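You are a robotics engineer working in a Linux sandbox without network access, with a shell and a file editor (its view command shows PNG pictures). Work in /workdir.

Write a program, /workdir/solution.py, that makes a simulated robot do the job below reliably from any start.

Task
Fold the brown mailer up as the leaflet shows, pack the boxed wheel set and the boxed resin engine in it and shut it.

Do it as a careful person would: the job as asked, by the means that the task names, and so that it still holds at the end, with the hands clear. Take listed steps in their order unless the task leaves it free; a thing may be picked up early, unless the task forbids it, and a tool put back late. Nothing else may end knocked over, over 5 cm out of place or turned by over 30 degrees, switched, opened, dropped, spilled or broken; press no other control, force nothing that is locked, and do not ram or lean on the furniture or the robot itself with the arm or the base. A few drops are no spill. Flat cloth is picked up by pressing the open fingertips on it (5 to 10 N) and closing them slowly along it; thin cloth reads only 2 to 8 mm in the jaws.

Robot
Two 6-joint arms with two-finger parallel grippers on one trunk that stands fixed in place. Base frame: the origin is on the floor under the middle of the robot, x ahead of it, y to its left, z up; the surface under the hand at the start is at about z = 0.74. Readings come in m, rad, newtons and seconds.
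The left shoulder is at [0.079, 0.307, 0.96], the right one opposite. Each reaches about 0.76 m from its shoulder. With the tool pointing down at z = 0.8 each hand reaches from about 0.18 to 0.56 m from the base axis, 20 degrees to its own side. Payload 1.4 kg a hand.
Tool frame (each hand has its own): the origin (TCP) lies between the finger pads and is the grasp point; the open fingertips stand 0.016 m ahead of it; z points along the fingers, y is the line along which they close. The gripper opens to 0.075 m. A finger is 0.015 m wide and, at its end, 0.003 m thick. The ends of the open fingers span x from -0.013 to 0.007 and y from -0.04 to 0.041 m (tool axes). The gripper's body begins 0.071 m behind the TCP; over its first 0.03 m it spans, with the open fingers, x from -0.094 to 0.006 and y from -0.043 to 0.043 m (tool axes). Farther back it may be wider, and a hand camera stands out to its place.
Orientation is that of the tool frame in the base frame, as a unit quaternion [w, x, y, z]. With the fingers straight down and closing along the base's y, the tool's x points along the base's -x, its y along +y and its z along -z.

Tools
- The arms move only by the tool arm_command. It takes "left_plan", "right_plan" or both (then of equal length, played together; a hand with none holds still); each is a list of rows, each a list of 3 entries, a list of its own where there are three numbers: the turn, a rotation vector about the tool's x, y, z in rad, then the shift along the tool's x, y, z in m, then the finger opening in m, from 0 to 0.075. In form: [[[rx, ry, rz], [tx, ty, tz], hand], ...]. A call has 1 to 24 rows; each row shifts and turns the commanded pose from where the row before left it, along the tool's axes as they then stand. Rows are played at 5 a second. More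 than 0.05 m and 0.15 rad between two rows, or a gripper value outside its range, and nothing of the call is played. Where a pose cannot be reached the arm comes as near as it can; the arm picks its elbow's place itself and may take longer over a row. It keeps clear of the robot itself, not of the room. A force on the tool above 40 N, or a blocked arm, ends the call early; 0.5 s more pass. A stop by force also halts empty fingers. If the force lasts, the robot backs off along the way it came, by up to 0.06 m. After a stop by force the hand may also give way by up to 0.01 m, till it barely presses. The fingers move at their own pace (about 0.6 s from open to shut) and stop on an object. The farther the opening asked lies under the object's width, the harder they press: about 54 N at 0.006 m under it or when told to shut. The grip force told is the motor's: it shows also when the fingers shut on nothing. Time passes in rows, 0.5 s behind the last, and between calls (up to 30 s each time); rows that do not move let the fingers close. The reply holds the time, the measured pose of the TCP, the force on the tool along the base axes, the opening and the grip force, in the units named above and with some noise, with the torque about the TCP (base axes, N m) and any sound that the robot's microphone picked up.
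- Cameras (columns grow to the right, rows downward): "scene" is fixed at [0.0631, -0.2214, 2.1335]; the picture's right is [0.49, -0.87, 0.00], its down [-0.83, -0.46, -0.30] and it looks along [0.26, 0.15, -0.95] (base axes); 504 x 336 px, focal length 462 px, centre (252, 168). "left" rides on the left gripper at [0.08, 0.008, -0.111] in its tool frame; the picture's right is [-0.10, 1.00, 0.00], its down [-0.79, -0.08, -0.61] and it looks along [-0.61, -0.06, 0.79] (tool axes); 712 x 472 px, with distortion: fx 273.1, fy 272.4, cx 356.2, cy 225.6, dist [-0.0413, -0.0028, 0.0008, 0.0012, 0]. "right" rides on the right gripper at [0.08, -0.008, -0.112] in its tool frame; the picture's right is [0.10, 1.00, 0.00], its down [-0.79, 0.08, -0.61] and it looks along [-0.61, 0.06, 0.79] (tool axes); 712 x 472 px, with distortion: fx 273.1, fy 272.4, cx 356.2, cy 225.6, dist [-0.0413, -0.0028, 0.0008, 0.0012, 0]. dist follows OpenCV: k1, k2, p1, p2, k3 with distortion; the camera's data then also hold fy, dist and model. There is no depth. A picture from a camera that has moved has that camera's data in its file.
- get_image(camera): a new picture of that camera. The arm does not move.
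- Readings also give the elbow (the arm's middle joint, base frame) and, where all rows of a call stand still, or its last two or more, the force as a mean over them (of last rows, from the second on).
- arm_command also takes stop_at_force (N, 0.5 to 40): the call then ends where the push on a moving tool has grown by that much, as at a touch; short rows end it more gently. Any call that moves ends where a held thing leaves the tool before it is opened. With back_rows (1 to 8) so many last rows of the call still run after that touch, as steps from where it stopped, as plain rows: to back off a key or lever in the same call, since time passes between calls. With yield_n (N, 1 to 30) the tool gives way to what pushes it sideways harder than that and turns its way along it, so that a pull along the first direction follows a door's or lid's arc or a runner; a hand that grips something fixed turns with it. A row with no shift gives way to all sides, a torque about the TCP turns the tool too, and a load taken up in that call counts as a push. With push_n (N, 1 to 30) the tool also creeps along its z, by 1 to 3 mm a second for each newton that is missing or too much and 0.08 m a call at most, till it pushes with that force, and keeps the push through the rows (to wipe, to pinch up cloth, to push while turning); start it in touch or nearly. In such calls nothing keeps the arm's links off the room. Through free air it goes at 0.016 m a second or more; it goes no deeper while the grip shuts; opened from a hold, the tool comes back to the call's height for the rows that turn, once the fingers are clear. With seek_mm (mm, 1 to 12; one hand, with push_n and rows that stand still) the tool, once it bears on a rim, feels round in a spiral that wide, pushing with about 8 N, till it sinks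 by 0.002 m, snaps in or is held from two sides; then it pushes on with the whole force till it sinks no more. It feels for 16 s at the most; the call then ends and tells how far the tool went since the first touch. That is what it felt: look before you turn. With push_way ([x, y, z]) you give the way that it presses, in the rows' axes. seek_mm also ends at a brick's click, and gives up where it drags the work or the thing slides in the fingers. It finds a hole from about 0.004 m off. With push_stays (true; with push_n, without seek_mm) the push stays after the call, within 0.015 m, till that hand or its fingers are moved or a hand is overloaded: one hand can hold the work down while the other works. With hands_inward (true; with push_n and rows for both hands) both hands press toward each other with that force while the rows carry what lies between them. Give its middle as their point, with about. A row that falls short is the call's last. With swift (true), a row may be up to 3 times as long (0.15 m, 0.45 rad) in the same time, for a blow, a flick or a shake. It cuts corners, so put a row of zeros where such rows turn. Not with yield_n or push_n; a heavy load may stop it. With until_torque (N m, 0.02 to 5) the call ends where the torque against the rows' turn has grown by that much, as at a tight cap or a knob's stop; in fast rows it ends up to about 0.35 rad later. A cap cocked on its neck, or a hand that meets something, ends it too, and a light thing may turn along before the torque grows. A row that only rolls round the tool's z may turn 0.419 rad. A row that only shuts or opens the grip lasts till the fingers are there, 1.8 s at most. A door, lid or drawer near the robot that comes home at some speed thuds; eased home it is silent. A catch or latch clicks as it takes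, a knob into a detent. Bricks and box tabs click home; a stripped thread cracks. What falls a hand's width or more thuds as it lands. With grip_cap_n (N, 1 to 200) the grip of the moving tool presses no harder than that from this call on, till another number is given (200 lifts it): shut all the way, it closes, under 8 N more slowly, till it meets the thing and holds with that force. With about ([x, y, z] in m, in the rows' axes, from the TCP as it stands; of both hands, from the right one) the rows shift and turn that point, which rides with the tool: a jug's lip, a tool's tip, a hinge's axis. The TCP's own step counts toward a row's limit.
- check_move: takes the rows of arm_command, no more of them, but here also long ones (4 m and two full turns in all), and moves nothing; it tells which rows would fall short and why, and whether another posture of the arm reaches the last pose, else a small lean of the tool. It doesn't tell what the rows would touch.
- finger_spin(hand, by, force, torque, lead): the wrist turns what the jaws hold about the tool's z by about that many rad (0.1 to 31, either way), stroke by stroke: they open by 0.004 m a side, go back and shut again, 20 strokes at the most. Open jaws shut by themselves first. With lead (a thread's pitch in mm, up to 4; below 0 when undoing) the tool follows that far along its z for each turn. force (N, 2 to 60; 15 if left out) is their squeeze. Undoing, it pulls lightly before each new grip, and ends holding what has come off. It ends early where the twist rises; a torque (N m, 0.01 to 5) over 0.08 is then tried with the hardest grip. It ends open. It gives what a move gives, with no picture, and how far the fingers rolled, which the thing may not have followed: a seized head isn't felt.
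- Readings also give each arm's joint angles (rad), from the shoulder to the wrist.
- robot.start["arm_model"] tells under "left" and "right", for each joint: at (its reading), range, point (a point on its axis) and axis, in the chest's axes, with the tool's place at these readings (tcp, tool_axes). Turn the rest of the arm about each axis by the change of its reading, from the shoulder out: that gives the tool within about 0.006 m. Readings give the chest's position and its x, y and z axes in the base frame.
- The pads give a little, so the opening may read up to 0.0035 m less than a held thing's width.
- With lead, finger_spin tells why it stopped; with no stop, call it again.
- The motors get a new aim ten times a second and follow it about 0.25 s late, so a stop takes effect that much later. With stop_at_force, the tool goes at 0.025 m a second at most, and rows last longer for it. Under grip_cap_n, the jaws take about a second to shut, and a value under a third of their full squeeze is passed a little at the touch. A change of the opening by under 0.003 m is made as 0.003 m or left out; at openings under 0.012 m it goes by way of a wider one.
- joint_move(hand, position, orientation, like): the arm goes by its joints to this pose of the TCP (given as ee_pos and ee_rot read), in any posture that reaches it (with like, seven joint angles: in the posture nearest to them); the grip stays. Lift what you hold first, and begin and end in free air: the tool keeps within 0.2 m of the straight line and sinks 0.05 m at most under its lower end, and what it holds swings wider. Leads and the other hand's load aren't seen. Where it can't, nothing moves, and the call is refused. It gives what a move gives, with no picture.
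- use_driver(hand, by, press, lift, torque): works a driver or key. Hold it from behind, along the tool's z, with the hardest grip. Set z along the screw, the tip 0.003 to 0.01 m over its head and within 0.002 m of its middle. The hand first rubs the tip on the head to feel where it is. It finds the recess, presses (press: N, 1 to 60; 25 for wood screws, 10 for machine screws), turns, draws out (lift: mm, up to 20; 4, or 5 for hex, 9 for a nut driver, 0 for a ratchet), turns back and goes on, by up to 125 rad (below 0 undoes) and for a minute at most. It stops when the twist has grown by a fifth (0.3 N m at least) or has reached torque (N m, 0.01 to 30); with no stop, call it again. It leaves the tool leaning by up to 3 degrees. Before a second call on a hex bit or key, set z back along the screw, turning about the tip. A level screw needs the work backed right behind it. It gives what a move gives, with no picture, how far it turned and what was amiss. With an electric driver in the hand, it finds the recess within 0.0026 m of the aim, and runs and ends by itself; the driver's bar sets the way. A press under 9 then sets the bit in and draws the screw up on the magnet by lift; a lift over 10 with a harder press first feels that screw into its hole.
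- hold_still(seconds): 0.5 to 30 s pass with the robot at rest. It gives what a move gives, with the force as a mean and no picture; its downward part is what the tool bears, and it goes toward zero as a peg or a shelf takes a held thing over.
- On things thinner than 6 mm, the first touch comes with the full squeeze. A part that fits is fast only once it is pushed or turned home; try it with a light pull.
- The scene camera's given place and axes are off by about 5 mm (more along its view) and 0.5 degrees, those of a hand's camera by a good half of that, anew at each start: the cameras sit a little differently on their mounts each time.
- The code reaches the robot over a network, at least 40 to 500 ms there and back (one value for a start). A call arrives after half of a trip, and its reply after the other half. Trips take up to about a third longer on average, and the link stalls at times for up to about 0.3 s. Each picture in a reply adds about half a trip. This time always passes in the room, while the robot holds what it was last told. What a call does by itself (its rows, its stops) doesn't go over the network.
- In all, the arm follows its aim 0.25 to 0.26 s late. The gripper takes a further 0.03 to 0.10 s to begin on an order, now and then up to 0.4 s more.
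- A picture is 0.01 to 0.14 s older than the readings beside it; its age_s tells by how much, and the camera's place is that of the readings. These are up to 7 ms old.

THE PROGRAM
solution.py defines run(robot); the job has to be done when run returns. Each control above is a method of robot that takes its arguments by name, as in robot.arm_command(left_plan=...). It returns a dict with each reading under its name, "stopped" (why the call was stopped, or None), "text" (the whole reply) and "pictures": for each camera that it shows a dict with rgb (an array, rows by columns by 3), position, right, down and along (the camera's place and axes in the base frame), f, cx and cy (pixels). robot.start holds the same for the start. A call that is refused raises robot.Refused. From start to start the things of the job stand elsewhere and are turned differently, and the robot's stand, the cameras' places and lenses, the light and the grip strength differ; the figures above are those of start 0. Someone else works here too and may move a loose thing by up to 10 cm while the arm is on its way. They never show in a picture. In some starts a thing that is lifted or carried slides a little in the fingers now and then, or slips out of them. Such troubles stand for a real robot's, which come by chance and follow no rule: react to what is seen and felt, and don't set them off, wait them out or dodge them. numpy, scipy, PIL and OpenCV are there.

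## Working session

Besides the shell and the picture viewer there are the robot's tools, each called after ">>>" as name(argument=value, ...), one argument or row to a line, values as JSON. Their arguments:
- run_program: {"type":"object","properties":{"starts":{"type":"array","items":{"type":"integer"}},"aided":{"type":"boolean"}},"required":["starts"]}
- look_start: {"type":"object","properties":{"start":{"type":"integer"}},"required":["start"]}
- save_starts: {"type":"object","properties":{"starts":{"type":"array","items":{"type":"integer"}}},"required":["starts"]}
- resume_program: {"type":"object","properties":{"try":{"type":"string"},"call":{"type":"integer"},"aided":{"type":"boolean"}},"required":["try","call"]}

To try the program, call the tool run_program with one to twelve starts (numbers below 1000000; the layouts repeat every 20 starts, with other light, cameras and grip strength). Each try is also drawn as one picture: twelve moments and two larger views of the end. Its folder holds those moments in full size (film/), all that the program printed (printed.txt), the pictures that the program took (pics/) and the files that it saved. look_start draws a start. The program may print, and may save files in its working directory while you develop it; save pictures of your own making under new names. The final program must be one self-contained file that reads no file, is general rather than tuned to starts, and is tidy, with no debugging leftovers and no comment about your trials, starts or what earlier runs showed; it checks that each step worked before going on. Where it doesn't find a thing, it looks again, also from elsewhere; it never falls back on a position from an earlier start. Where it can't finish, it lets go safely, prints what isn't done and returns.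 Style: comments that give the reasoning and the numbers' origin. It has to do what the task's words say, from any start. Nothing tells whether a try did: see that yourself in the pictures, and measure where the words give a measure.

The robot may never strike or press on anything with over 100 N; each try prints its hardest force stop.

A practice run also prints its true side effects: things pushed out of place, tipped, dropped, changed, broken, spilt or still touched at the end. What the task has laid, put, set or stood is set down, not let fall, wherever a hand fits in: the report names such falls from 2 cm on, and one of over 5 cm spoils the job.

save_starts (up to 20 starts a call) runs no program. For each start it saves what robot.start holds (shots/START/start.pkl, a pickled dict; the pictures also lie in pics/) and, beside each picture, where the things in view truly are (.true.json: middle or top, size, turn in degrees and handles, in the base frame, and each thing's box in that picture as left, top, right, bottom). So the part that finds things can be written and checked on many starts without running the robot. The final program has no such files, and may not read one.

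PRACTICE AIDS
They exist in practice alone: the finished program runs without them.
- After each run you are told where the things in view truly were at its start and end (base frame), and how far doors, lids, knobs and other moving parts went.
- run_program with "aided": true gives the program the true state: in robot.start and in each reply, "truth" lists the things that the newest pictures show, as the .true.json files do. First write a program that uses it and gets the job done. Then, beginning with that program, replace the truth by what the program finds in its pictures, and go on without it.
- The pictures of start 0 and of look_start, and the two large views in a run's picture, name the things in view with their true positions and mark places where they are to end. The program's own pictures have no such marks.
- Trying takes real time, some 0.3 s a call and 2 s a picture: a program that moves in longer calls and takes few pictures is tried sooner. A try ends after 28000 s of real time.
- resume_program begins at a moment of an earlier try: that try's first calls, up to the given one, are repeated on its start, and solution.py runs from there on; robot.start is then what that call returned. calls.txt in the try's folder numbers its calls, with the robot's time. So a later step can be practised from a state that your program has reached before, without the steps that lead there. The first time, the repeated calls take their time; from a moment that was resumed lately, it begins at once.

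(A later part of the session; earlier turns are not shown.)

```bash
cd /workdir && cat src/c_rig.py src/d_job.py
```

```text
# --------------------------------------------------------------------------- moving

class Trouble(Exception):
    """A move did not work; the step may be tried again."""


class Failure(Exception):
    """A step did not work in spite of new tries."""


class Pose(NamedTuple):
    """TCP, tool axes and opening of a hand, and the force (N) to push with at `contact` (tool frame)."""
    p: np.ndarray
    R: np.ndarray
    opening: float
    push: np.ndarray = np.zeros(3)
    contact: np.ndarray = np.zeros(3)

    def toward(self, other, share):
        """Part of the way to another pose, with the contact point going in a straight line."""
        p, _, opening, push, contact = (a + share * (b - a) for a, b in zip(self, other))
        R = self.R @ turn(share * rotvec(self.R.T @ other.R))
        return Pose(p + (self.R + share * (other.R - self.R) - R) @ contact, R, opening, push, contact)

    def rows_to(self, other, step):
        """Rows needed at `step` m a row. Turn, opening and push keep pace; 0.13 rad stays under a row's limit."""
        return max(np.linalg.norm(other.p - self.p) / step, abs(other.opening - self.opening) / (2 * step),
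                   np.linalg.norm(rotvec(self.R.T @ other.R)) / min(0.13, 10 * step),
                   np.linalg.norm(other.push - self.push) / min(4, 700 * step))


class Rig:
    """The two arms, moved by their true poses in the base frame."""

    # Corners of the hand in the tool frame: fingertips, palm and camera.
    OUTLINE = np.array([(x, s * y, z) for s in (-1, 1) for x, y, z in
                        ((4, 40, 16), (6, 55, -71), (-94, 55, -71), (105, 22, -102), (105, 22, -138))]) * MM

    def __init__(self, robot):
        self.robot, self.reading = robot, robot.start
        chest = np.array(robot.start["chest position"])
        self.arms = {h: Arm(robot.start["arm_model"][h], chest) for h in HANDS}
        self.calibration = Calibration(self.arms)
        self.command = {h: read_pose(robot.start, h) for h in HANDS}   # what the robot was last told
        self.aim = {h: Pose(*self.command[h], OPEN) for h in HANDS}    # where that should truly bring the hands
        self.slack = {h: np.zeros(6) for h in HANDS}                   # the part of the command that makes up for friction
        self.carrying = False                                          # whether an item is on its way in a hand
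        self.clicks = 0                                                # how many calls have heard a click

    def joints(self, hand):
        return np.array(self.reading[hand + "_joint angles"])[Arm.JOINTS]

    def pose(self, hand):
        """Where the hand truly is."""
        p, R = read_pose(self.reading, hand)
        shift, twist = self.calibration.error(hand, self.joints(hand))
        return Pose(p + shift, twist @ R, self.reading[hand + "_grip_width"])

    def force(self, hand):
        """The force with which the contact point pushes, from how far the soft joints are bent."""
        arm, (p, R) = self.arms[hand], read_pose(self.reading, hand)
        q = arm.inverse(p, R, self.joints(hand))[0]
        bent = arm.inverse(*self.command[hand], q)[0] - q - self.slack[hand]
        return np.linalg.lstsq((arm.jacobian(q, p + R @ self.aim[hand].contact)[:3] / Arm.STIFFNESS).T, bent, rcond=None)[0]

    def look(self, camera):
        picture = self.robot.get_image(camera=camera)["pictures"][camera]
        arm = (self.joints(camera), read_pose(self.reading, camera), self.reading[camera + "_grip_width"]) if camera in HANDS else ()
        view = View(camera, picture, *arm)
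        view.correct(self.calibration.basis(view)[0] @ self.calibration.x)
        return view

    def ease(self, hand, poses):
        """Least room that the poses leave: degrees to a joint's end, or mm to the table or the robot's own body."""
        arm, q, least = self.arms[hand], Arm.USUAL, np.inf
        for p, R, opening, push, contact in poses:
            table = (p + self.OUTLINE[self.OUTLINE[:, 2] < 0] @ R.T)[:, 2] - TABLE
            q = arm.inverse(p, R, q)[0]
            shift, twist = self.calibration.error(hand, q)
            q, miss = arm.inverse(p - shift, twist.T @ R, q)
            led = arm.lead(q, p - shift + R @ contact, push)
            p, R, _, _ = arm.forward(led)
            # The elbow is kept well bent and the wrist from lining up; the robot keeps out of x < 0.15, z < 0.88.
            ends = np.degrees(np.minimum(led - arm.limits[:, 0], arm.limits[:, 1] - led)) - [0, 0, 20, 0, 10, 0]
            x, _, z = (p + self.OUTLINE @ R.T).T
            body = np.where(z > 0.88, np.hypot(np.maximum(x - 0.15, 0), z - 0.88), x - 0.15) - 0.015
            least = min(least, ends.min() - 3 * miss / MM, body.min() / MM, table.min() / MM)
        return least

    def plan(self, paths, step):
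        """Commanded poses, row by row, that lead each hand through its poses; None if out of reach."""
        rows = {h: [] for h in paths}
        q, last = {h: self.joints(h) for h in paths}, dict(self.aim)
        slack = dict(self.slack)
        for goals in zip(*paths.values()):
            goals = dict(zip(paths, goals))
            count = 1 + int(max(last[h].rows_to(goal, step) for h, goal in goals.items()))
            for (h, goal), i in itertools.product(goals.items(), range(count)):
                p, R, opening, push, contact = last[h].toward(goal, (i + 1) / count)
                before = q[h]
                for _ in range(2):
                    shift, twist = self.calibration.error(h, q[h])
                    q[h], miss = self.arms[h].inverse(p - shift, twist.T @ R, q[h])
                # Fast rows are in free air, where the nearest pose will do.
                if miss > (0.03 if step > 0.014 else 0.01):
                    return None
                if rows[h]:
                    slack[h] = np.clip(slack[h] + 2 * (q[h] - before), -Arm.DRAG, Arm.DRAG)
                led = self.arms[h].lead(q[h] + slack[h], p - shift + R @ contact, push)
                rows[h].append(Pose(*self.arms[h].forward(led)[:2], opening))
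            last.update(goals)
        self.slack = slack
        return rows

    def move(self, step=0.03, rest=0, squeeze=None, **paths):
        """Lead the named hands through a pose or a list of poses, by at most `step` m a row.

        `rest` rows more let the soft arms and the fingers arrive; `squeeze` caps the grip (N) from now on."""
        paths = {h: path if isinstance(path, list) else [path] for h, path in paths.items()}
        longest = max(map(len, paths.values()))
        paths = {h: path + path[-1:] * (longest - len(path)) for h, path in paths.items()}
        poses = self.plan(paths, step)
        if poses is None:
            raise Trouble("a pose is out of reach")
        self.aim.update({h: path[-1] for h, path in paths.items()})
        self.play({h: rows + rows[-1:] * rest for h, rows in poses.items()}, squeeze)
        if step >= 0.02:
            for hand in paths:
                self.trim(hand)

    def trim(self, hand):
        """Rows are relative, so the command is known only by reckoning; in free air the readings correct it."""
        arm, reckoned = self.arms[hand], Pose(*self.command[hand], 0)
        q = arm.inverse(*read_pose(self.reading, hand), self.joints(hand))[0]
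        seen = Pose(*arm.forward(q + self.slack[hand])[:2], 0)
        if np.linalg.norm(seen.p - reckoned.p) < 0.02:
            self.command[hand] = reckoned.toward(seen, 0.4)[:2]

    def sweep(self, most, step=0.01, **paths):
        """Move against a load: each leg pushes with the force felt on the last one, up to `most` N."""
        for goals in zip(*paths.values()):
            self.move(step, **{h: goal._replace(push=goal.push + limited(self.force(h), most)) for h, goal in zip(paths, goals)})

    def play(self, poses, squeeze):
        """Send commanded poses, 24 to a call."""
        options = {"grip_cap_n": squeeze} if squeeze else {}
        while any(poses.values()):
            # After a stop the command starts again at the measured pose, so the way back may need several rows.
            now = {h: Pose(*self.command[h], poses[h][0].opening) for h in poses}
            count = int(max(now[h].rows_to(poses[h][0], 0.04) for h in poses))
            poses = {h: [now[h].toward(rows[0], (i + 1) / (count + 1)) for i in range(count)] + rows
                     for h, rows in poses.items()}
            plans = {h + "_plan": [self.row(h, *pose[:3]) for pose in rows[:24]] for h, rows in poses.items()}
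            self.reading, options = self.robot.arm_command(**plans, **options), {}
            self.clicks += "click" in self.reading.get("heard", "")
            stop = self.reading["stopped"]
            short = {key.split()[0]: why for key, why in self.reading.items() if "out of reach" in key}
            played = int(re.search(r"\d+", stop or max(short.values(), default="24")).group())
            if stop:
                held = {h: Pose(*self.command[h], self.aim[h].opening) for h in HANDS}
                self.command = {h: read_pose(self.reading, h) for h in HANDS}
                # Card that swings between the fingers counts as a lost thing; that is no reason to give up.
                if "held thing left" not in stop or self.carrying:
                    raise Trouble(f"a move ended early: {stop}")
                length = max(map(len, poses.values()))
                poses, played = {h: poses.get(h, [held[h]] * length) for h in HANDS}, played - 1
            elif short:
                # The call ends at a row that falls short, and the command stays where the arm got to.
                for h, rows in poses.items():
                    before, after = ([now[h]] + rows)[played - 1:played + 1]
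                    shift, angle = map(float, re.search(r"by (\S+) m and (\S+) rad", short.get(h, "by 0 m and 0 rad")).groups())
                    missing = max(shift / (np.linalg.norm(after.p - before.p) + 1e-6),
                                  angle / (np.linalg.norm(rotvec(before.R.T @ after.R)) + 1e-6))
                    self.command[h] = after.toward(before, min(missing, 1))[:2]
                if played <= count:
                    raise Trouble(f"a move fell short: {max(short.values())}")
            poses = {h: rows[played:] for h, rows in poses.items()}

    def unwind(self, hand, pose):
        """Go by the joints to a pose in the usual posture, where rows cannot lead the arm there."""
        like = np.insert(self.arms[hand].inverse(pose.p, pose.R, Arm.USUAL)[0], 2, 0)
        orientation = np.roll(Rotation.from_matrix(pose.R).as_quat(), 1)
        with suppress(self.robot.Refused):
            self.reading = self.robot.joint_move(hand=hand, position=pose.p.tolist(), orientation=orientation.tolist(),
                                                 like=like.tolist())
            self.command[hand], self.aim[hand] = pose[:2], self.pose(hand)

    def row(self, hand, p, R, opening):
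        p0, R0 = self.command[hand]
        self.command[hand] = p, R
        return [rotvec(R0.T @ R).tolist(), (R0.T @ (p - p0)).tolist(), float(np.clip(opening, 0, OPEN))]


# --------------------------------------------------------------------------- what all steps share

class Workbench:
    """The robot at the mailer.

    Places are in mm in the mailer's frame, angles in degrees and forces in N. They are written for the left hand
    and mirrored for the right one. A place on a panel is given by where it lies on the flat blank."""

    def __init__(self, robot):
        self.rig = Rig(robot)
        self.mailer = None       # as it should stand now
        self.seen = None         # as it stood in the last pictures
        self.views = {}          # those pictures
        self.flat = None         # the span of distances at which the flat blank is worked on
        self.item = None         # the item that is being worked on
        self.latched = set()     # the sides whose tabs have clicked home
        self.doubts = 0          # how often the tuck flap has seemed to miss the box

    # ---- poses

    def at(self, hand, point, R, opening=0, finger=0, push=(0, 0, 0), frame=None):
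        """Pose with a fingertip (-1, 1, or 0 for midway) at `point` of the mailer's frame, or of `frame`.

        The fingertips touch 16 mm ahead of the TCP and 4 mm toward the camera."""
        mirror, frame = np.array([1, SIDE[hand], 1]), frame or self.mailer
        axes = frame.axes * mirror
        R, tip = axes @ R * mirror, np.array([4, finger * opening / 2, 16]) * mirror * MM
        return Pose(frame.origin + axes @ point * MM - R @ tip, R, opening * MM, axes @ push, tip)

    def on(self, hand, panel, point, R, opening=0, finger=0, push=(0, 0, 0), **folds):
        """As `at`, for a place on the flat blank that is carried along by `panel` as the creases stand, or as `folds` say."""
        shape = self.mailer.folded(hand, **folds)
        carry, origin = (part[NAMES.index(panel_name(hand, panel))] for part in shape.frames())
        carry = carry @ shape.axes.T
        flat = self.at(hand, point, R, opening, finger, push)
        return flat._replace(p=origin + carry @ (flat.p - shape.origin), R=carry @ flat.R)

    def place(self, hand, panel, point, **folds):
        """Where a place on the flat blank gets to, in the terms of `at`."""
        pose = self.on(hand, panel, point, DOWN, **folds)
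        return (pose.p + pose.R @ pose.contact - self.mailer.origin) @ self.mailer.axes * [1, SIDE[hand], 1] / MM

    def tip(self, hand, finger=0):
        """Where a fingertip is, in the terms of `at`."""
        p, R, opening, *_ = self.rig.pose(hand)
        tip = p + R @ [4 * MM, finger * SIDE[hand] * opening / 2, 16 * MM]
        return (tip - self.mailer.origin) @ self.mailer.axes * [1, SIDE[hand], 1] / MM

    def park(self, hand, opening=0):
        """Out to the side, clear of the work and of the other arm."""
        return Pose(np.array([0.3, SIDE[hand] * 0.42, 0.94]), rot("z", -SIDE[hand] * 30) @ rot("y", -10) @ DOWN, opening)

    # ---- looking

    def find_blank(self):
        """Find the flat blank in whichever camera shows it best. Returns which hands saw their own fingertips."""
        rig, cal = self.rig, self.rig.calibration
        mounted = dict.fromkeys(HANDS, False)
        for x, y, z, azimuth in ((0.3, 0.2, 0.95, 60), (0.4, 0.15, 0.97, 40), (0.33, 0.28, 0.92, 80)):
            self.hover(**{h: Pose(np.array([x, SIDE[h] * y, z]), pointing(-SIDE[h] * azimuth), OPEN) for h in HANDS})
            views = [rig.look(h) for h in HANDS]
            mounted = {view.name: mounted[view.name] or cal.learn_mount(view) for view in views}
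            self.aside(*HANDS)
            views.append(rig.look("scene"))
            (best, first), *others = sorted(((search_blank(view), view) for view in views), key=lambda pair: -pair[0][0])
            if cal.learn(first, *cal.anew(best[1:])):
                for _, view in others:
                    cal.learn(view, cal.x, cal.cov)
                return mounted
        raise Failure("could not find the mailer")

    def calibrate(self):
        """Use the flat blank as a chart: pictures of it from the working postures tell where each hand truly is."""
        rig, cal = self.rig, self.rig.calibration
        mounted = self.find_blank()

        def learn(**poses):
            self.hover(**{h: pose._replace(opening=0 if mounted[h] else OPEN) for h, pose in poses.items()})
            for view in map(rig.look, poses):
                mounted[view.name] = mounted[view.name] or cal.learn_mount(view)
                if not cal.learn(view, cal.x, cal.cov):
                    # The blank may have been moved: search the whole picture.
                    cal.learn(view, *cal.anew(search_blank(view)[1:]))

        # The postures are taken near the middle, where the mailer will be worked on.
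        frame = Mailer(*np.clip(cal.x[cal.PLACE], (0.3, -0.03, -0.1), (0.37, 0.03, 0.1)))
        for hand in HANDS:
            for point, *angles in (((40, 140, 90), -90, 35, 0), ((30, 40, 150), -50, 15, 0), ((30, 0, 90), -30, 30, 50),
                                   ((50, 10, 70), -50, 10, 0), ((0, 0, 80), -60, 30, -70), ((20, 100, 60), -70, 5, -30)):
                with suppress(Trouble):
                    learn(**{hand: self.at(hand, point, pointing(*angles), frame=frame)})
            self.aside(hand)
        self.mailer = Mailer(*cal.x[cal.PLACE])
        for formed in (True, False):
            learn(**{h: self.lookout(h, formed) for h in HANDS})
        self.mailer, self.seen = (Mailer(*cal.x[cal.PLACE]) for _ in range(2))

    def lookout(self, hand, formed, shift=(0, 0, 0)):
        """A pose from which a hand's camera sees the mailer past the shut fingers; farther off once the box is formed."""
        frame = Mailer(*np.clip(self.mailer.state[:3], (0.32, -0.1, -0.1), (0.45, 0.1, 0.1)))
        point, R = ((-50, 210, 240), pointing(-62, 40)) if formed else ((-60, 145, 200), pointing(-56, 16))
        return self.at(hand, np.add(point, shift), R, frame=frame)

    def track(self):
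        """Update the mailer's place and folds from new pictures. False if it is not found, or not where it was."""
        self.views = {h: self.rig.look(h) for h in HANDS}
        firm = {panel_name(h, name) for h in self.latched for name in ("front", "back", "front ear", "back ear", "outer", "top", "inner")}
        found = Sighting(list(self.views.values()), self.rig.calibration, self.seen, self.mailer, firm).solve()
        # A right fit finds an edge in the pictures at some 0.7 of its visible marks or more.
        if found.support < 0.58:
            return False
        moved = np.linalg.norm(found.state[:2] - self.mailer.state[:2])
        self.mailer, self.seen = Mailer.of(found.state), Mailer.of(found.state.copy())
        return moved < 0.03

    def survey(self, *hands):
        """Bring the given hands, or both, to their lookouts and find the mailer; look again from elsewhere if need be."""
        formed = len(self.latched) == 2
        for shift in ((0, 0, 0), (0, 0, 0), (-10, 40, 20), (20, 70, 0), (-30, 0, 30)):
            self.hover(**{h: self.lookout(h, formed, shift) for h in hands or HANDS})
            if self.track():
                return
        raise Failure("could not find the mailer again")

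    def expect(self, hand, **folds):
        """Note how the creases should stand now; the next fit starts from there as well as from the last sighting."""
        self.mailer = self.mailer.folded(hand, **folds)

    # ---- handling card

    def glide(self, **paths):
        """Move fast through free air."""
        self.rig.move(step=0.03, **paths)

    def hover(self, **paths):
        """Glide, and let the soft arm settle for a picture."""
        self.rig.move(step=0.03, rest=2, **paths)

    def aside(self, *hands):
        self.glide(**{h: self.park(h) for h in hands})

    def lift(self, *hands, by=0.06):
        """Take the push off, then rise straight up."""
        rig = self.rig
        free = {h: Pose(*rig.pose(h)[:2], rig.aim[h].opening) for h in hands}
        rig.move(step=0.02, **{h: [pose._replace(p=pose.p + [0, 0, z]) for z in (0.004, by)] for h, pose in free.items()})

    def press(self, hand, point, R, force, opening=75, finger=0, above=60):
        """Come down on the card and bear on it."""
        self.glide(**{hand: [self.at(hand, (*point, z), R, opening, finger) for z in (above, 14)]})
        self.rig.move(step=0.005, rest=1, **{hand: [self.at(hand, (*point, 1), R, opening, finger, (0, 0, -f)) for f in (0, force)]})

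    def anchor(self, hand, y=47):
        """Pin the bottom to the table, leaning away from the side that the other hand works on."""
        self.press(hand, (-8, y), rot("x", -15) @ pointing(0, 21), 15, 4, above=130)

    def shove(self, **ends):
        """Slide what the fingertips bear on along the table; its friction takes about 0.4 of their load."""
        rig = self.rig
        pulls = {h: -0.4 * end.push[2] * unit((end.p - rig.aim[h].p) * [1, 1, 0]) for h, end in ends.items()}
        for _ in range(4):
            rig.move(step=0.012, rest=2, **{h: end._replace(push=end.push + pulls[h]) for h, end in ends.items()})
            if all(np.linalg.norm((end.p - rig.pose(h).p)[:2]) < 0.007 for h, end in ends.items()):
                break
            # The soft arm has stopped short: pull with what it takes, but not so hard that the fingertips slip.
            pulls = {h: limited(rig.force(h) * [1, 1, 0], -0.8 * end.push[2]) for h, end in ends.items()}

    def take(self, hand, panel, point, R, opening=30, away=0.04, rise=0.05):
        """Slide the open fingers over a panel and grip it by its faces."""
        rig = self.rig
        pose = self.on(hand, panel, (*point, 0), R, opening)
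        near = pose._replace(p=pose.p - away * pose.R[:, 2])
        self.glide(**{hand: [near._replace(p=near.p + [0, 0, rise]), near]})
        rig.move(step=0.008, **{hand: pose})
        rig.move(step=0.005, rest=2, squeeze=200, **{hand: pose._replace(opening=0)})
        self.check_grip(hand)

    def check_grip(self, hand):
        """Gripped card reads about 2 mm in the jaws."""
        if self.rig.pose(hand).opening < MM:
            raise Trouble("the fingers missed the card")

    def bend(self, hand, panel, point, R, stages, down=5, inward=0, rest=1):
        """Lead a gripped panel through the given fold angles, bearing down so that the bottom stays on the table."""
        path = []
        for folds in stages:
            change = self.mailer.folded(hand, **folds).state - self.mailer.state
            count = 1 + int(np.degrees(np.abs(change).max()) / 15)
            for _ in range(count):
                self.mailer = self.mailer.moved(change / count)
                path.append(self.on(hand, panel, (*point, 0), R, push=(0, -inward, -down)))
        self.rig.move(step=0.01, rest=rest, **{hand: path})

    def leave(self, hand, away=0.04, opening=0.03):
        """Open and draw back along the fingers, then up."""
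        rig = self.rig
        pose = Pose(*rig.pose(hand)[:2], opening)
        rig.move(step=0.008, rest=1, **{hand: pose})
        pose = pose._replace(p=pose.p - away * pose.R[:, 2])
        rig.move(step=0.015, **{hand: [pose, pose._replace(p=pose.p + [0, 0, 0.05])]})

    def let_go(self):
        """Open the hands a little, draw them back from whatever they touch, and park them."""
        rig = self.rig
        rig.carrying = False
        for step, back, up in ((0.01, 0, 0), (0.015, 0.05, 0.02), (0.02, 0, 0.09)):
            rig.aim = {h: rig.pose(h) for h in HANDS}
            with suppress(Trouble):
                rig.move(step, squeeze=200, **{h: Pose(p - back * R[:, 2] + [0, 0, up * (p[2] < 0.92)], R, min(OPEN, opening + 0.016 * (up == 0)))
                                               for h, (p, R, opening, *_) in rig.aim.items()})
        for hand in HANDS:
            try:
                self.aside(hand)
            except Trouble:
                rig.unwind(hand, self.park(hand))

    # ---- steps

    def past(self, panel, degrees):
        return lambda: self.mailer[panel] > degrees

    def step(self, what, done, action, *arguments, ahead=None, tries=4, due=False):
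        """Repeat an action until the pictures show that it is `done`; if it is `due`, do it once in any case.

        The mailer is first brought to `ahead` (see `centre`), the span in which the joints allow the action's poses."""
        for left in range(tries, -1, -1):
            try:
                if not due and done():
                    return
                if not left:
                    break
                if ahead:
                    self.centre(*ahead)
                action(*arguments)
                due = False
                self.survey()
            except Trouble:
                self.let_go()
                self.survey()
        raise Failure("could not " + what)

    def drag(self, x):
        """Slide and turn the mailer with a hand on each of its flat sides, or on a wing where the side is too near."""
        near = {h: self.at(h, (10, 130, 0), DOWN).p[0] < 0.28 and self.mailer["back"] < 5 for h in HANDS}

        def poses(z, force=0):
            return {h: self.at(h, (175, 112, z) if near[h] else (10, 130, z),
                               pointing(-97 + 25 * near[h] - SIDE[h] * np.degrees(self.mailer.state[2]), 28), 4, 0, (0, 0, -force))
                    for h in HANDS}

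        self.glide(**poses(90))
        self.glide(**poses(14))
        for force in (0, 6):
            self.rig.move(step=0.005, **poses(1, force))
        self.mailer.state[:3] = x, 0, 0
        self.shove(**poses(1, 6))
        self.lift(*HANDS, by=0.09)

    def carry(self, x):
        """Slide and turn the mailer by its raised front wall."""
        hand = "left" if self.mailer.state[1] > 0 else "right"
        grip = "front", (-104, 28), edgewise(-15, 1)
        self.aside(OTHER[hand])
        self.take(hand, *grip, 36)
        self.mailer.state[:3] = x, 0, 0
        self.bend(hand, *grip, [{}], down=1.5, rest=3)
        self.leave(hand)

    def centre(self, near, far, slack=1):
        """Bring the mailer square before the robot, between `near` and `far` m ahead; `slack` scales what counts as
        square."""
        def there():
            x, y, yaw = self.mailer.state[:3]
            return near < x < far and abs(y) < 0.022 * slack and abs(yaw) < np.radians(4) * slack

        flat = all(self.mailer[hand + " outer"] < 15 for hand in HANDS)
        self.step("bring the mailer within reach", there, self.drag if flat else self.carry, (near + far) / 2, tries=5)
```

```bash
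cd /workdir && cat src/e_fold.py
```

```text
# --------------------------------------------------------------------------- the leaflet's steps 2 to 5

class Folding(Workbench):
    """From the flat blank to the open box."""

    # ---- off the table

    def tip_up(self, hand, panel, point, outward, azimuth, inside, length, lean=55):
        """Bear on the card at `point`, `inside` mm from a crease, pinch the far edge of its panel and tip it up.

        No finger gets under flat card, but a panel of 53 to 63 mm fits between the fingers. One finger holds the blank down
        with 19 N and is the pivot; the other catches the cut edge, and the hand leans over by `lean`. The squeeze is capped
        at 10 to 13 N: enough for friction to carry the edge up, too little to buckle the panel."""
        rig = self.rig
        outward, angle = np.array([*outward, 0]), self.mailer[panel_name(hand, panel)]
        finger, width = -np.sign(pointing(azimuth)[:, 1] @ outward), inside + length * np.cos(np.radians(angle))
        flat = angle < 14
        # The outer finger starts lower than the pivot by a little more than the card's thickness.
        start = -3.3 if flat else -1.5

        def pose(degrees, opening, force, z=1, shared=False, under=0):
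            R = turn(np.cross(outward, [0, 0, 1]) * np.radians(degrees)) @ pointing(azimuth, tilt)
            p = self.at(hand, (*point, z), R, opening, finger, (0, 0, -force))
            return p._replace(opening=max(opening - under, 0) * MM, contact=p.contact * [1, 0.6 if shared else 1, 1])

        # Of three tilts along the crease, take the one that leaves the arm most room.
        eases = {}
        for tilt in (20, 23, 26):
            eases[tilt] = rig.ease(hand, [pose(start, 75, 19), pose(lean / 2, width, 19), pose(lean, width, 17)])
        tilt = max(eases, key=eases.get)
        self.glide(**{hand: [pose(start, 75, 0, z) for z in (80, 15)], OTHER[hand]: self.park(OTHER[hand])})
        rig.move(step=0.004, rest=1, **{hand: [pose(start, 75, 0), pose(start, 75, 19, shared=flat)]})
        # Close bit by bit until the edge is felt.
        while True:
            rig.move(step=0.005, rest=3, squeeze=13 if flat else 10, **{hand: pose(start, width, 19, shared=flat, under=8)})
            felt = min(width, rig.pose(hand).opening / MM)
            if flat or width <= 10 or rig.reading[hand + "_grasp_force"] > 5 and felt > width - 6:
                break
            width = max(10, width - (8 if width > 45 else 16))
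        rig.move(step=0.001, **{hand: pose(start + 4, felt, 19, under=10)})
        # A panel that already stands steeply slides up the closing finger till it is upright.
        lean = lean if felt > 25 else 20
        while lean > 40 and rig.ease(hand, [pose(lean, felt, 17)]) < 0:
            lean -= 3
        rig.move(step=0.008, rest=3 if felt > 25 else 12, **{hand: pose(lean, felt, 17, under=14)})
        rig.move(step=0.01, squeeze=200, **{hand: [pose(lean / 2, max(felt, 20), 12), pose(0, 75, 6)]})
        self.lift(hand, by=0.07)
        self.expect(hand, **{panel: 62 if felt <= 25 else 21 + 0.6 * angle})

    def tip_ear(self, hand):
        """The back wall has no free edge, so one of its ears is raised as a handle."""
        self.tip_up(hand, "back ear", (82, 80), (0, 1), 0, 10, 53)

    def start_back(self, hand):
        """Lift the back wall and the lid by that ear, as far and from such a side as the arm can reach.

        With the lid off the table the blank can go farther out, where the hands can get at its front."""
        def ease(R):
            first = self.on(hand, "back ear", (84, 121, 0), R)
            near = first._replace(p=first.p - 0.03 * first.R[:, 2] + [0, 0, 0.02])
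            return self.rig.ease(hand, [near, first] + [self.on(hand, "back ear", (84, 121, 0), R, push=(0, 0, -5), **s) for s in stages])

        self.aside(OTHER[hand])
        for end in (96, 88, 78, 66, 56):
            stages = [dict(back=35, back_ear=58), dict(back=55, back_ear=48), dict(back=end, back_ear=96 - 0.87 * end)]
            R = max((edgewise(azimuth, -1) for azimuth in range(-100, -151, -5)), key=ease)
            if ease(R) > 4:
                break
        grip = "back ear", (84, 121), R
        self.take(hand, *grip, 40, 0.03, 0.02)
        self.bend(hand, *grip, stages, rest=8)
        self.bend(hand, *grip, [dict(back=end / 2, back_ear=60)], down=2)
        self.leave(hand, 0.03)

    def hook_side(self, hand):
        """Tip an inner wall up a little, so that a finger can get under the side later."""
        self.tip_up(hand, "inner", (-3, 158), (0, 1), 0, 5, 62)

    def tip_front(self, hand):
        self.tip_up(hand, "front", (-49, 55), (-1, 0), -90, 8, 63, 50)

    # ---- walls and ears

    def raise_front(self, hand):
        """Carry the wall's edge up on the pad of a finger, then push the wall far over with its tip.

        The crease takes about 3.5 N at the edge, while the other hand pins the bottom down."""
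        R, now = toward(12, -28, 92), min(self.mailer["front"], 60)

        def pose(point, push=(0, 0, 0)):
            return self.at(hand, point, R, 36, -np.sign(R[0, 1]), push)

        def on_edge(angle, ahead, below, force=0):
            return pose(self.place(hand, "front", (-119, 35, 0), front=angle) + [ahead, 0, -below], (force, 0, 0))

        def on_face(angle, x, force=0):
            return pose(self.place(hand, "front", (x, 35, -2), front=angle), rot("y", angle) @ [0, 0, force])

        self.aside(hand)
        self.press(OTHER[hand], (28, 60), pointing(-90, 35), 22, 4, above=110)
        self.glide(**{hand: [on_edge(now, -14, -50), on_edge(now, -14, 17)]})
        self.rig.move(step=0.007, **{hand: [on_edge(now, 2, 17), on_edge(now / 2 + 31, 2, 13, 2), on_edge(62, 2, 10, 3.5),
                                            on_face(78, -111, 3.5), on_face(100, -111, 3.5)]})
        self.rig.move(step=0.007, rest=15, **{hand: [on_face(122, -107, 3.5), on_face(142, -106, 5)]})
        self.rig.move(step=0.012, **{hand: [on_face(122, -107), on_face(100, -111), on_edge(62, 2, 10)]})
        self.lift(*HANDS)
        self.expect(hand, front=82)

    def fold_front_ear(self, hand):
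        """Grip the ear from above and bend it in to 116, while the other hand holds the far side down."""
        self.press(OTHER[hand], (0, 150), pointing(-90, 30), 15, above=110)
        now = self.mailer[hand + " front ear"]
        self.expect(hand, front_ear=np.clip(18, now, now + 24))
        grip = "front ear", (-93, 113), edgewise(-10, -1)
        self.take(hand, *grip, 50)
        self.bend(hand, *grip, [dict(front=86, front_ear=40), dict(front_ear=116)], rest=15)
        self.bend(hand, *grip, [dict(front_ear=75)], down=2)
        self.leave(hand, opening=0.04)
        self.lift(OTHER[hand])
        self.expect(hand, front=82, front_ear=65)

    def raise_back(self, hand):
        """Bend the back wall over to 140 by its ear, which is straightened on the way; then fold that ear in."""
        self.press(OTHER[hand], (-15, 161), pointing(-90, 45), 15, 36, above=110)
        grip = "back ear", (91, 122), edgewise(-123, -1)
        self.take(hand, *grip, 26)
        self.bend(hand, *grip, [dict(back=a, back_ear=b) for a, b in ((55, 55), (80, 25), (90, 0), (115, -4), (140, -10))], down=8, rest=25)
        self.bend(hand, *grip, [dict(back=90, back_ear=0)])
        self.finish_back_ear(hand, grip)

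    def fold_back_ear(self, hand):
        self.press(OTHER[hand], (-12, 150), pointing(-90, 35), 15, 60, above=110)
        self.expect(hand, back_ear=max(20, self.mailer[hand + " back ear"]))
        grip = "back ear", (91, 133), edgewise(-120, -1)
        self.take(hand, *grip, 52)
        self.finish_back_ear(hand, grip)

    def finish_back_ear(self, hand, grip):
        self.bend(hand, *grip, [dict(back=86, back_ear=60), dict(back_ear=116)], rest=15)
        self.bend(hand, *grip, [dict(back_ear=66)], down=2)
        self.leave(hand, 0.005, 0.024)
        self.lift(OTHER[hand])
        self.expect(hand, back=77)

    # ---- sides

    def straighten_wing(self, hand):
        """Bend a wing of the lid back that has been brushed forward, into the way of the side wall."""
        self.aside(hand)
        self.anchor(OTHER[hand], 38)
        grip = "wing", (185, 121), edgewise(-135, -1)
        self.take(hand, *grip, 40)
        self.bend(hand, *grip, [dict(wing=-27, lid=10)], down=0, rest=5)
        self.bend(hand, *grip, [dict(wing=-11, lid=0)], down=0)
        self.leave(hand, 0.045)
        self.lift(OTHER[hand], by=0.13)

    def raise_side(self, hand):
        """Get a finger under the hooked inner wall and bend the whole side up to 102; it comes to rest near 46."""
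        rig = self.rig
        self.aside(hand)
        self.anchor(OTHER[hand])
        grip = ("inner", (-15, 190), edgewise(-68, -1))
        under = [self.at(hand, (-15, y, z), rot("x", 35) @ grip[2], 30, 1) for y, z in ((245, 80), (245, 14), (240, 8), (192, 8))]
        self.glide(**{hand: under[:2]})
        self.mailer = self.mailer.folded(hand, outer=6, top=2, inner=33)
        rig.move(step=0.008, rest=2, squeeze=200, **{hand: under[2:] + [self.on(hand, "inner", (-15, 190, 0), grip[2], w) for w in (16, 0)]})
        self.bend(hand, *grip, [dict(outer=30, top=4, inner=45), dict(outer=102, top=0, inner=-2)], down=0, inward=2.5, rest=12)
        self.bend(hand, *grip, [dict(outer=55, top=1, inner=18)], down=0)
        self.leave(hand, 0.04, 0.05)
        self.lift(OTHER[hand], by=0.12)
        self.expect(hand, outer=46, inner=21)

    def pinching(self, hand, outer, top, inner, force=0, low=124):
        """Astride the raised side: one fingertip on the outer wall (at y = `low`), the other on the inner wall."""
        folds = dict(outer=outer, top=top, inner=inner)
        tip = self.place(hand, "inner", (-5, 197, -1.4), **folds)
        _, across, up = (self.place(hand, "outer", (-5, low, -1.4), **folds) - tip) * [1, 1, -1]
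        lean = min(57, np.degrees(np.arctan2(up, across)))
        pose = self.at(hand, tip, rot("x", -lean) @ pointing(0, 24), np.hypot(up, across), -1, (0, -force, 0))
        return pose._replace(contact=pose.contact * [1, 0, 1])

    def clamping(self, hand, lean=0):
        """The double wall held between the fingers, 25 mm below its top."""
        return self.at(hand, (-5, 88.5, 38), rot("x", -lean) @ pointing(0, 24), 0, 0, (0, 0, -3))

    def meet_side(self, hand):
        """Come up to the leaning side from outside; returns the pose in which the fingers touch it."""
        now = [self.mailer[f"{hand} {name}"] for name in ("outer", "top", "inner")]
        pose, out = self.pinching(hand, *np.minimum(now, (90, 4, 32))), self.mailer.axes[:, 1] * SIDE[hand]
        self.glide(**{hand: [pose._replace(p=pose.p + 0.05 * out + [0, 0, 0.05]), pose._replace(p=pose.p + 0.03 * out)]})
        return pose

    def overbend_side(self, hand):
        """Push a side in past upright, so that it rests steeply enough to stay out of its hand's way.

        That hand has to reach in over it while the first side is rolled."""
        self.aside(hand)
        self.anchor(OTHER[hand], 62)
        path = [self.pinching(hand, *a) for a in ((70, 3, 28, 0, 128), (95, 4, 32, 1, 132), (112, 4, 32, 2, 134), (123, 4, 32, 2.5, 134))]
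        self.rig.move(step=0.012, rest=12, **{hand: [self.meet_side(hand)] + path})
        pose, out = self.pinching(hand, 65, 2, 20), self.mailer.axes[:, 1] * SIDE[hand]
        self.rig.move(step=0.015, **{hand: [self.pinching(hand, 95, 3, 22), pose, pose._replace(p=pose.p + 0.05 * out + [0, 0, 0.03])]})
        self.lift(OTHER[hand], by=0.14)
        self.expect(hand, outer=59, front_ear=78, back_ear=78, front=63, back=58)

    def erect(self, hand, wall):
        """Draw an end wall upright by its ear; the ear at its other end then lies flat along the side being rolled."""
        grip = {"front": ("front ear", (-90, 122), edgewise(-8, -1)), "back": ("back ear", (90, 127), edgewise(-130, -1))}[wall]
        self.take(hand, *grip, 26, 0.045)
        self.bend(hand, *grip, [{wall: 90, wall + "_ear": 90}], down=5)

    def roll(self, hand):
        """Stand the outer wall up and fold the inner wall down over the ears by shutting the fingers astride them.

        The ears of a leaning end wall stand too high for that. So on the first side the other hand sets both end walls
        upright; on the second side the first one holds them."""
        rig, other, first = self.rig, OTHER[hand], not self.latched
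        self.aside(hand)
        self.anchor(other, 47 if first else 38)
        # An inner wall that hangs down from an earlier try has to be pushed up over the ears.
        force = 3 * (self.mailer[hand + " top"] + self.mailer[hand + " inner"] > 64)

        def stages(*folds):
            return [self.pinching(hand, *fold) for fold in folds]

        path = [self.meet_side(hand)] + stages((75, 4, 32, force), (87, 6, 45, force), (87, 8, 65, force / 2), (87, 9, 80))
        rig.move(step=0.009, rest=2, **{hand: path})
        self.expect(hand, outer=92, top=max(11, self.mailer[hand + " top"]), inner=max(54, self.mailer[hand + " inner"]),
                    front_ear=93, back_ear=93)
        if first:
            self.lift(other, by=0.13)
            self.survey(other)
            self.erect(other, "front")
            self.leave(other, 0.03, 0.026)
            self.survey(other)
            self.erect(other, "back")
        rig.move(step=0.006, **{hand: stages((90, 10, 102), (90, 13, 116), (90, 20, 128), (90, 35, 130))})
        rig.move(step=0.004, rest=3, **{hand: self.clamping(hand, 9)})
        for _ in range(2):
            # Fingers that have crept up to the fold have no lever on the inner wall: loosen them and wedge them down.
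            p, R, opening, *_ = rig.pose(hand)
            height = self.tip(hand)[2]
            if height > 46:
                deeper = p + R[:, 2] * (height - 35) * MM
                rig.move(step=0.004, rest=2, **{hand: [Pose(place, R, opening + 0.0045) for place in (p, deeper, deeper)]})
                rig.move(step=0.004, rest=3, **{hand: [Pose(deeper, R, 0), self.clamping(hand, 9)]})
        if first:
            self.leave(other, 0.02, 0.026)
        else:
            self.lift(other, by=0.13)
        rig.move(step=0.004, rest=5, **{hand: self.clamping(hand)})
        # Outer wall, ear and inner wall together are under 10 mm thick.
        if rig.pose(hand).opening > 0.015:
            rig.move(step=0.01, **{hand: stages((90, 20, 128), (90, 10, 102), (87, 8, 65), (75, 4, 32), (55, 4, 32))})
            raise Trouble("the inner wall jams")
        self.expect(hand, outer=90, top=57, inner=123, front=88, back=88, front_ear=90, back_ear=90)

    def seat(self, hand):
        """Push the tabs of the clamped inner wall into their slots.

        The wall would spring out as soon as it is let go. So the other hand plants one finger on the bottom and opens till
        its second finger props the wall. The first hand then presses on the ridge, a little harder than the 25 N that a
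        push fit may take, while the prop walks the tabs outward by the fingers' least step until they click."""
        rig, other = self.rig, OTHER[hand]
        R = rot("x", -48) @ pointing(0, 24)

        def prop(y, z, opening, down=0):
            return self.at(other, (-3, -y, z), R, opening, 1, (0, 0, -down))

        def ridge(z, force=0):
            return self.at(hand, (-24, wall - 6, z), toward(14, 0, 230), 1, 0, (0, 0, -force))

        wall, clicks = self.tip(hand)[1], rig.clicks
        self.glide(**{other: [prop(-30, 150, 15), prop(20, 70, 15)]})
        rig.move(step=0.01, **{other: [prop(wall - 40, 20, 15), prop(wall - 22, 10, 15)]})
        rig.move(step=0.004, rest=1, **{other: [prop(wall - 22, 4, 15), prop(wall - 22, 4, 15, 10)]})
        foot, wall = wall - 22, self.tip(hand)[1]
        opening = (wall - 4.5 + self.tip(other, 1)[1]) / np.cos(np.radians(48))
        rig.move(step=0.004, rest=2, **{other: prop(foot, 4, opening, 10)})
        rig.move(step=0.01, **{hand: [self.at(hand, (-5, wall + 1, z), pointing(0, 24), 18) for z in (39, 39, 39, 85)] + [ridge(85)]})
        rig.move(step=0.004, rest=2, **{hand: [ridge(69), ridge(67, 10)]})
        for extra, force in ((3.2, 24), (3.2, 28), (6.4, 8), (6.4, 26), (6.4, 31)):
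            rig.move(step=0.004, rest=1, **{other: prop(foot, 4, opening + extra, 10)})
            rig.move(step=0.004, rest=4, **{hand: ridge(65, force)})
            if rig.clicks > clicks:
                break
        rig.move(step=0.004, rest=6, **{hand: ridge(65, 27)})
        self.lift(hand)
        rig.move(step=0.006, **{other: [prop(foot, 4, 12, 10), prop(foot, 8, 12)]})
        self.glide(**{other: [prop(50, 20, 12), prop(20, 70, 12), prop(-30, 150, 12)]})

    def close_side(self, hand):
        """Roll a side over the ears, unless it already stands wedged there, and push its tabs into their slots."""
        outer, top, inner = (self.mailer[f"{hand} {name}"] for name in ("outer", "top", "inner"))
        clicks = self.rig.clicks
        if outer > 84 and top + inner > 165:
            self.glide(**{hand: [self.at(hand, (-5, 86, z), pointing(0, 24), 34) for z in (130, 85)]})
            self.rig.move(step=0.008, rest=3, **{hand: [self.at(hand, (-5, 86, 38), pointing(0, 24), 34), self.clamping(hand)]})
        else:
            self.roll(hand)
        self.survey(OTHER[hand])
        try:
            self.seat(hand)
        finally:
            if self.rig.clicks > clicks:
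                self.latched.add(hand)
                self.expect(hand, outer=90, top=88, inner=92, front=90, back=90, front_ear=90, back_ear=90)

    def press_home(self, hand):
        """The tabs click a millimetre before they are home, so press once more on the inner edge of the ridge.

        The 11 mm width of the fingertips lies across the ridge. Their place is checked under a light load first, since a
        hand that slips off under the full load would strike the bottom."""
        def ridge(z, force=0):
            return self.at(hand, (-15, 92, z), toward(8, 6, 90), 2, 0, (0, 0, -force))

        self.glide(**{hand: [ridge(130), ridge(82)], OTHER[hand]: self.park(OTHER[hand])})
        self.rig.move(step=0.004, rest=1, **{hand: [ridge(66), ridge(65, 6)]})
        _, y, z = self.tip(hand)
        if abs(y - 92) > 4.5 or z < 56:
            raise Trouble("the fingertips are not on the wall")
        self.rig.move(step=0.004, rest=8, **{hand: ridge(65, 22)})
        self.lift(hand)

    def fold(self):
        """Each threshold lies between where a panel rests before its step and where it should rest after it."""
        step, past = self.step, self.past
        if self.mailer["back"] < 31:
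            step("raise an ear of the back wall", past("left back ear", 48), self.tip_ear, "left", ahead=(*self.flat, 1.3), tries=9)
        step("raise the back wall", past("back", 31), self.start_back, "left", ahead=(self.flat[0] - 0.01, self.flat[1] + 0.01, 1.8), tries=4)
        for hand in HANDS:
            step(f"lift the {hand} side off the table", past(hand + " inner", 17), self.hook_side, hand, ahead=(0.362, 0.39), tries=5)
        step("tip the front wall up", past("front", 24), self.tip_front, "right", ahead=(0.362, 0.39), tries=8)
        step("stand the front wall up", past("front", 70), self.raise_front, "right", ahead=(0.36, 0.41))
        for hand in HANDS:
            step(f"fold the {hand} front ear", past(hand + " front ear", 52), self.fold_front_ear, hand, ahead=(0.36, 0.43))
        step("stand the back wall up", past("back", 70), self.raise_back, "left", ahead=(0.38, 0.41))
        for hand in HANDS:
            step(f"fold the {hand} back ear", past(hand + " back ear", 52), self.fold_back_ear, hand, ahead=(0.375, 0.415))
        step("raise the right side", past("right outer", 35), self.raise_side, "right", ahead=(0.385, 0.41))
        step("raise the left side", past("left outer", 35), self.raise_side, "left", ahead=(0.378, 0.42, 2))
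        step("bend the right side in", past("right outer", 53), self.overbend_side, "right", ahead=(0.378, 0.42, 2), due=True)
        for hand in HANDS:
            if self.latched:
                step(f"straighten the {hand} wing", lambda: self.mailer[hand + " wing"] < 4, self.straighten_wing, hand)
            step(f"roll the {hand} side over the ears", lambda: hand in self.latched, self.close_side, hand, ahead=(0.378, 0.42, 2))
        for hand in HANDS[::-1]:
            step(f"press the {hand} tabs home", lambda: hand in self.latched, self.press_home, hand, due=True)
        self.centre(0.38, 0.408, 1.3)
```

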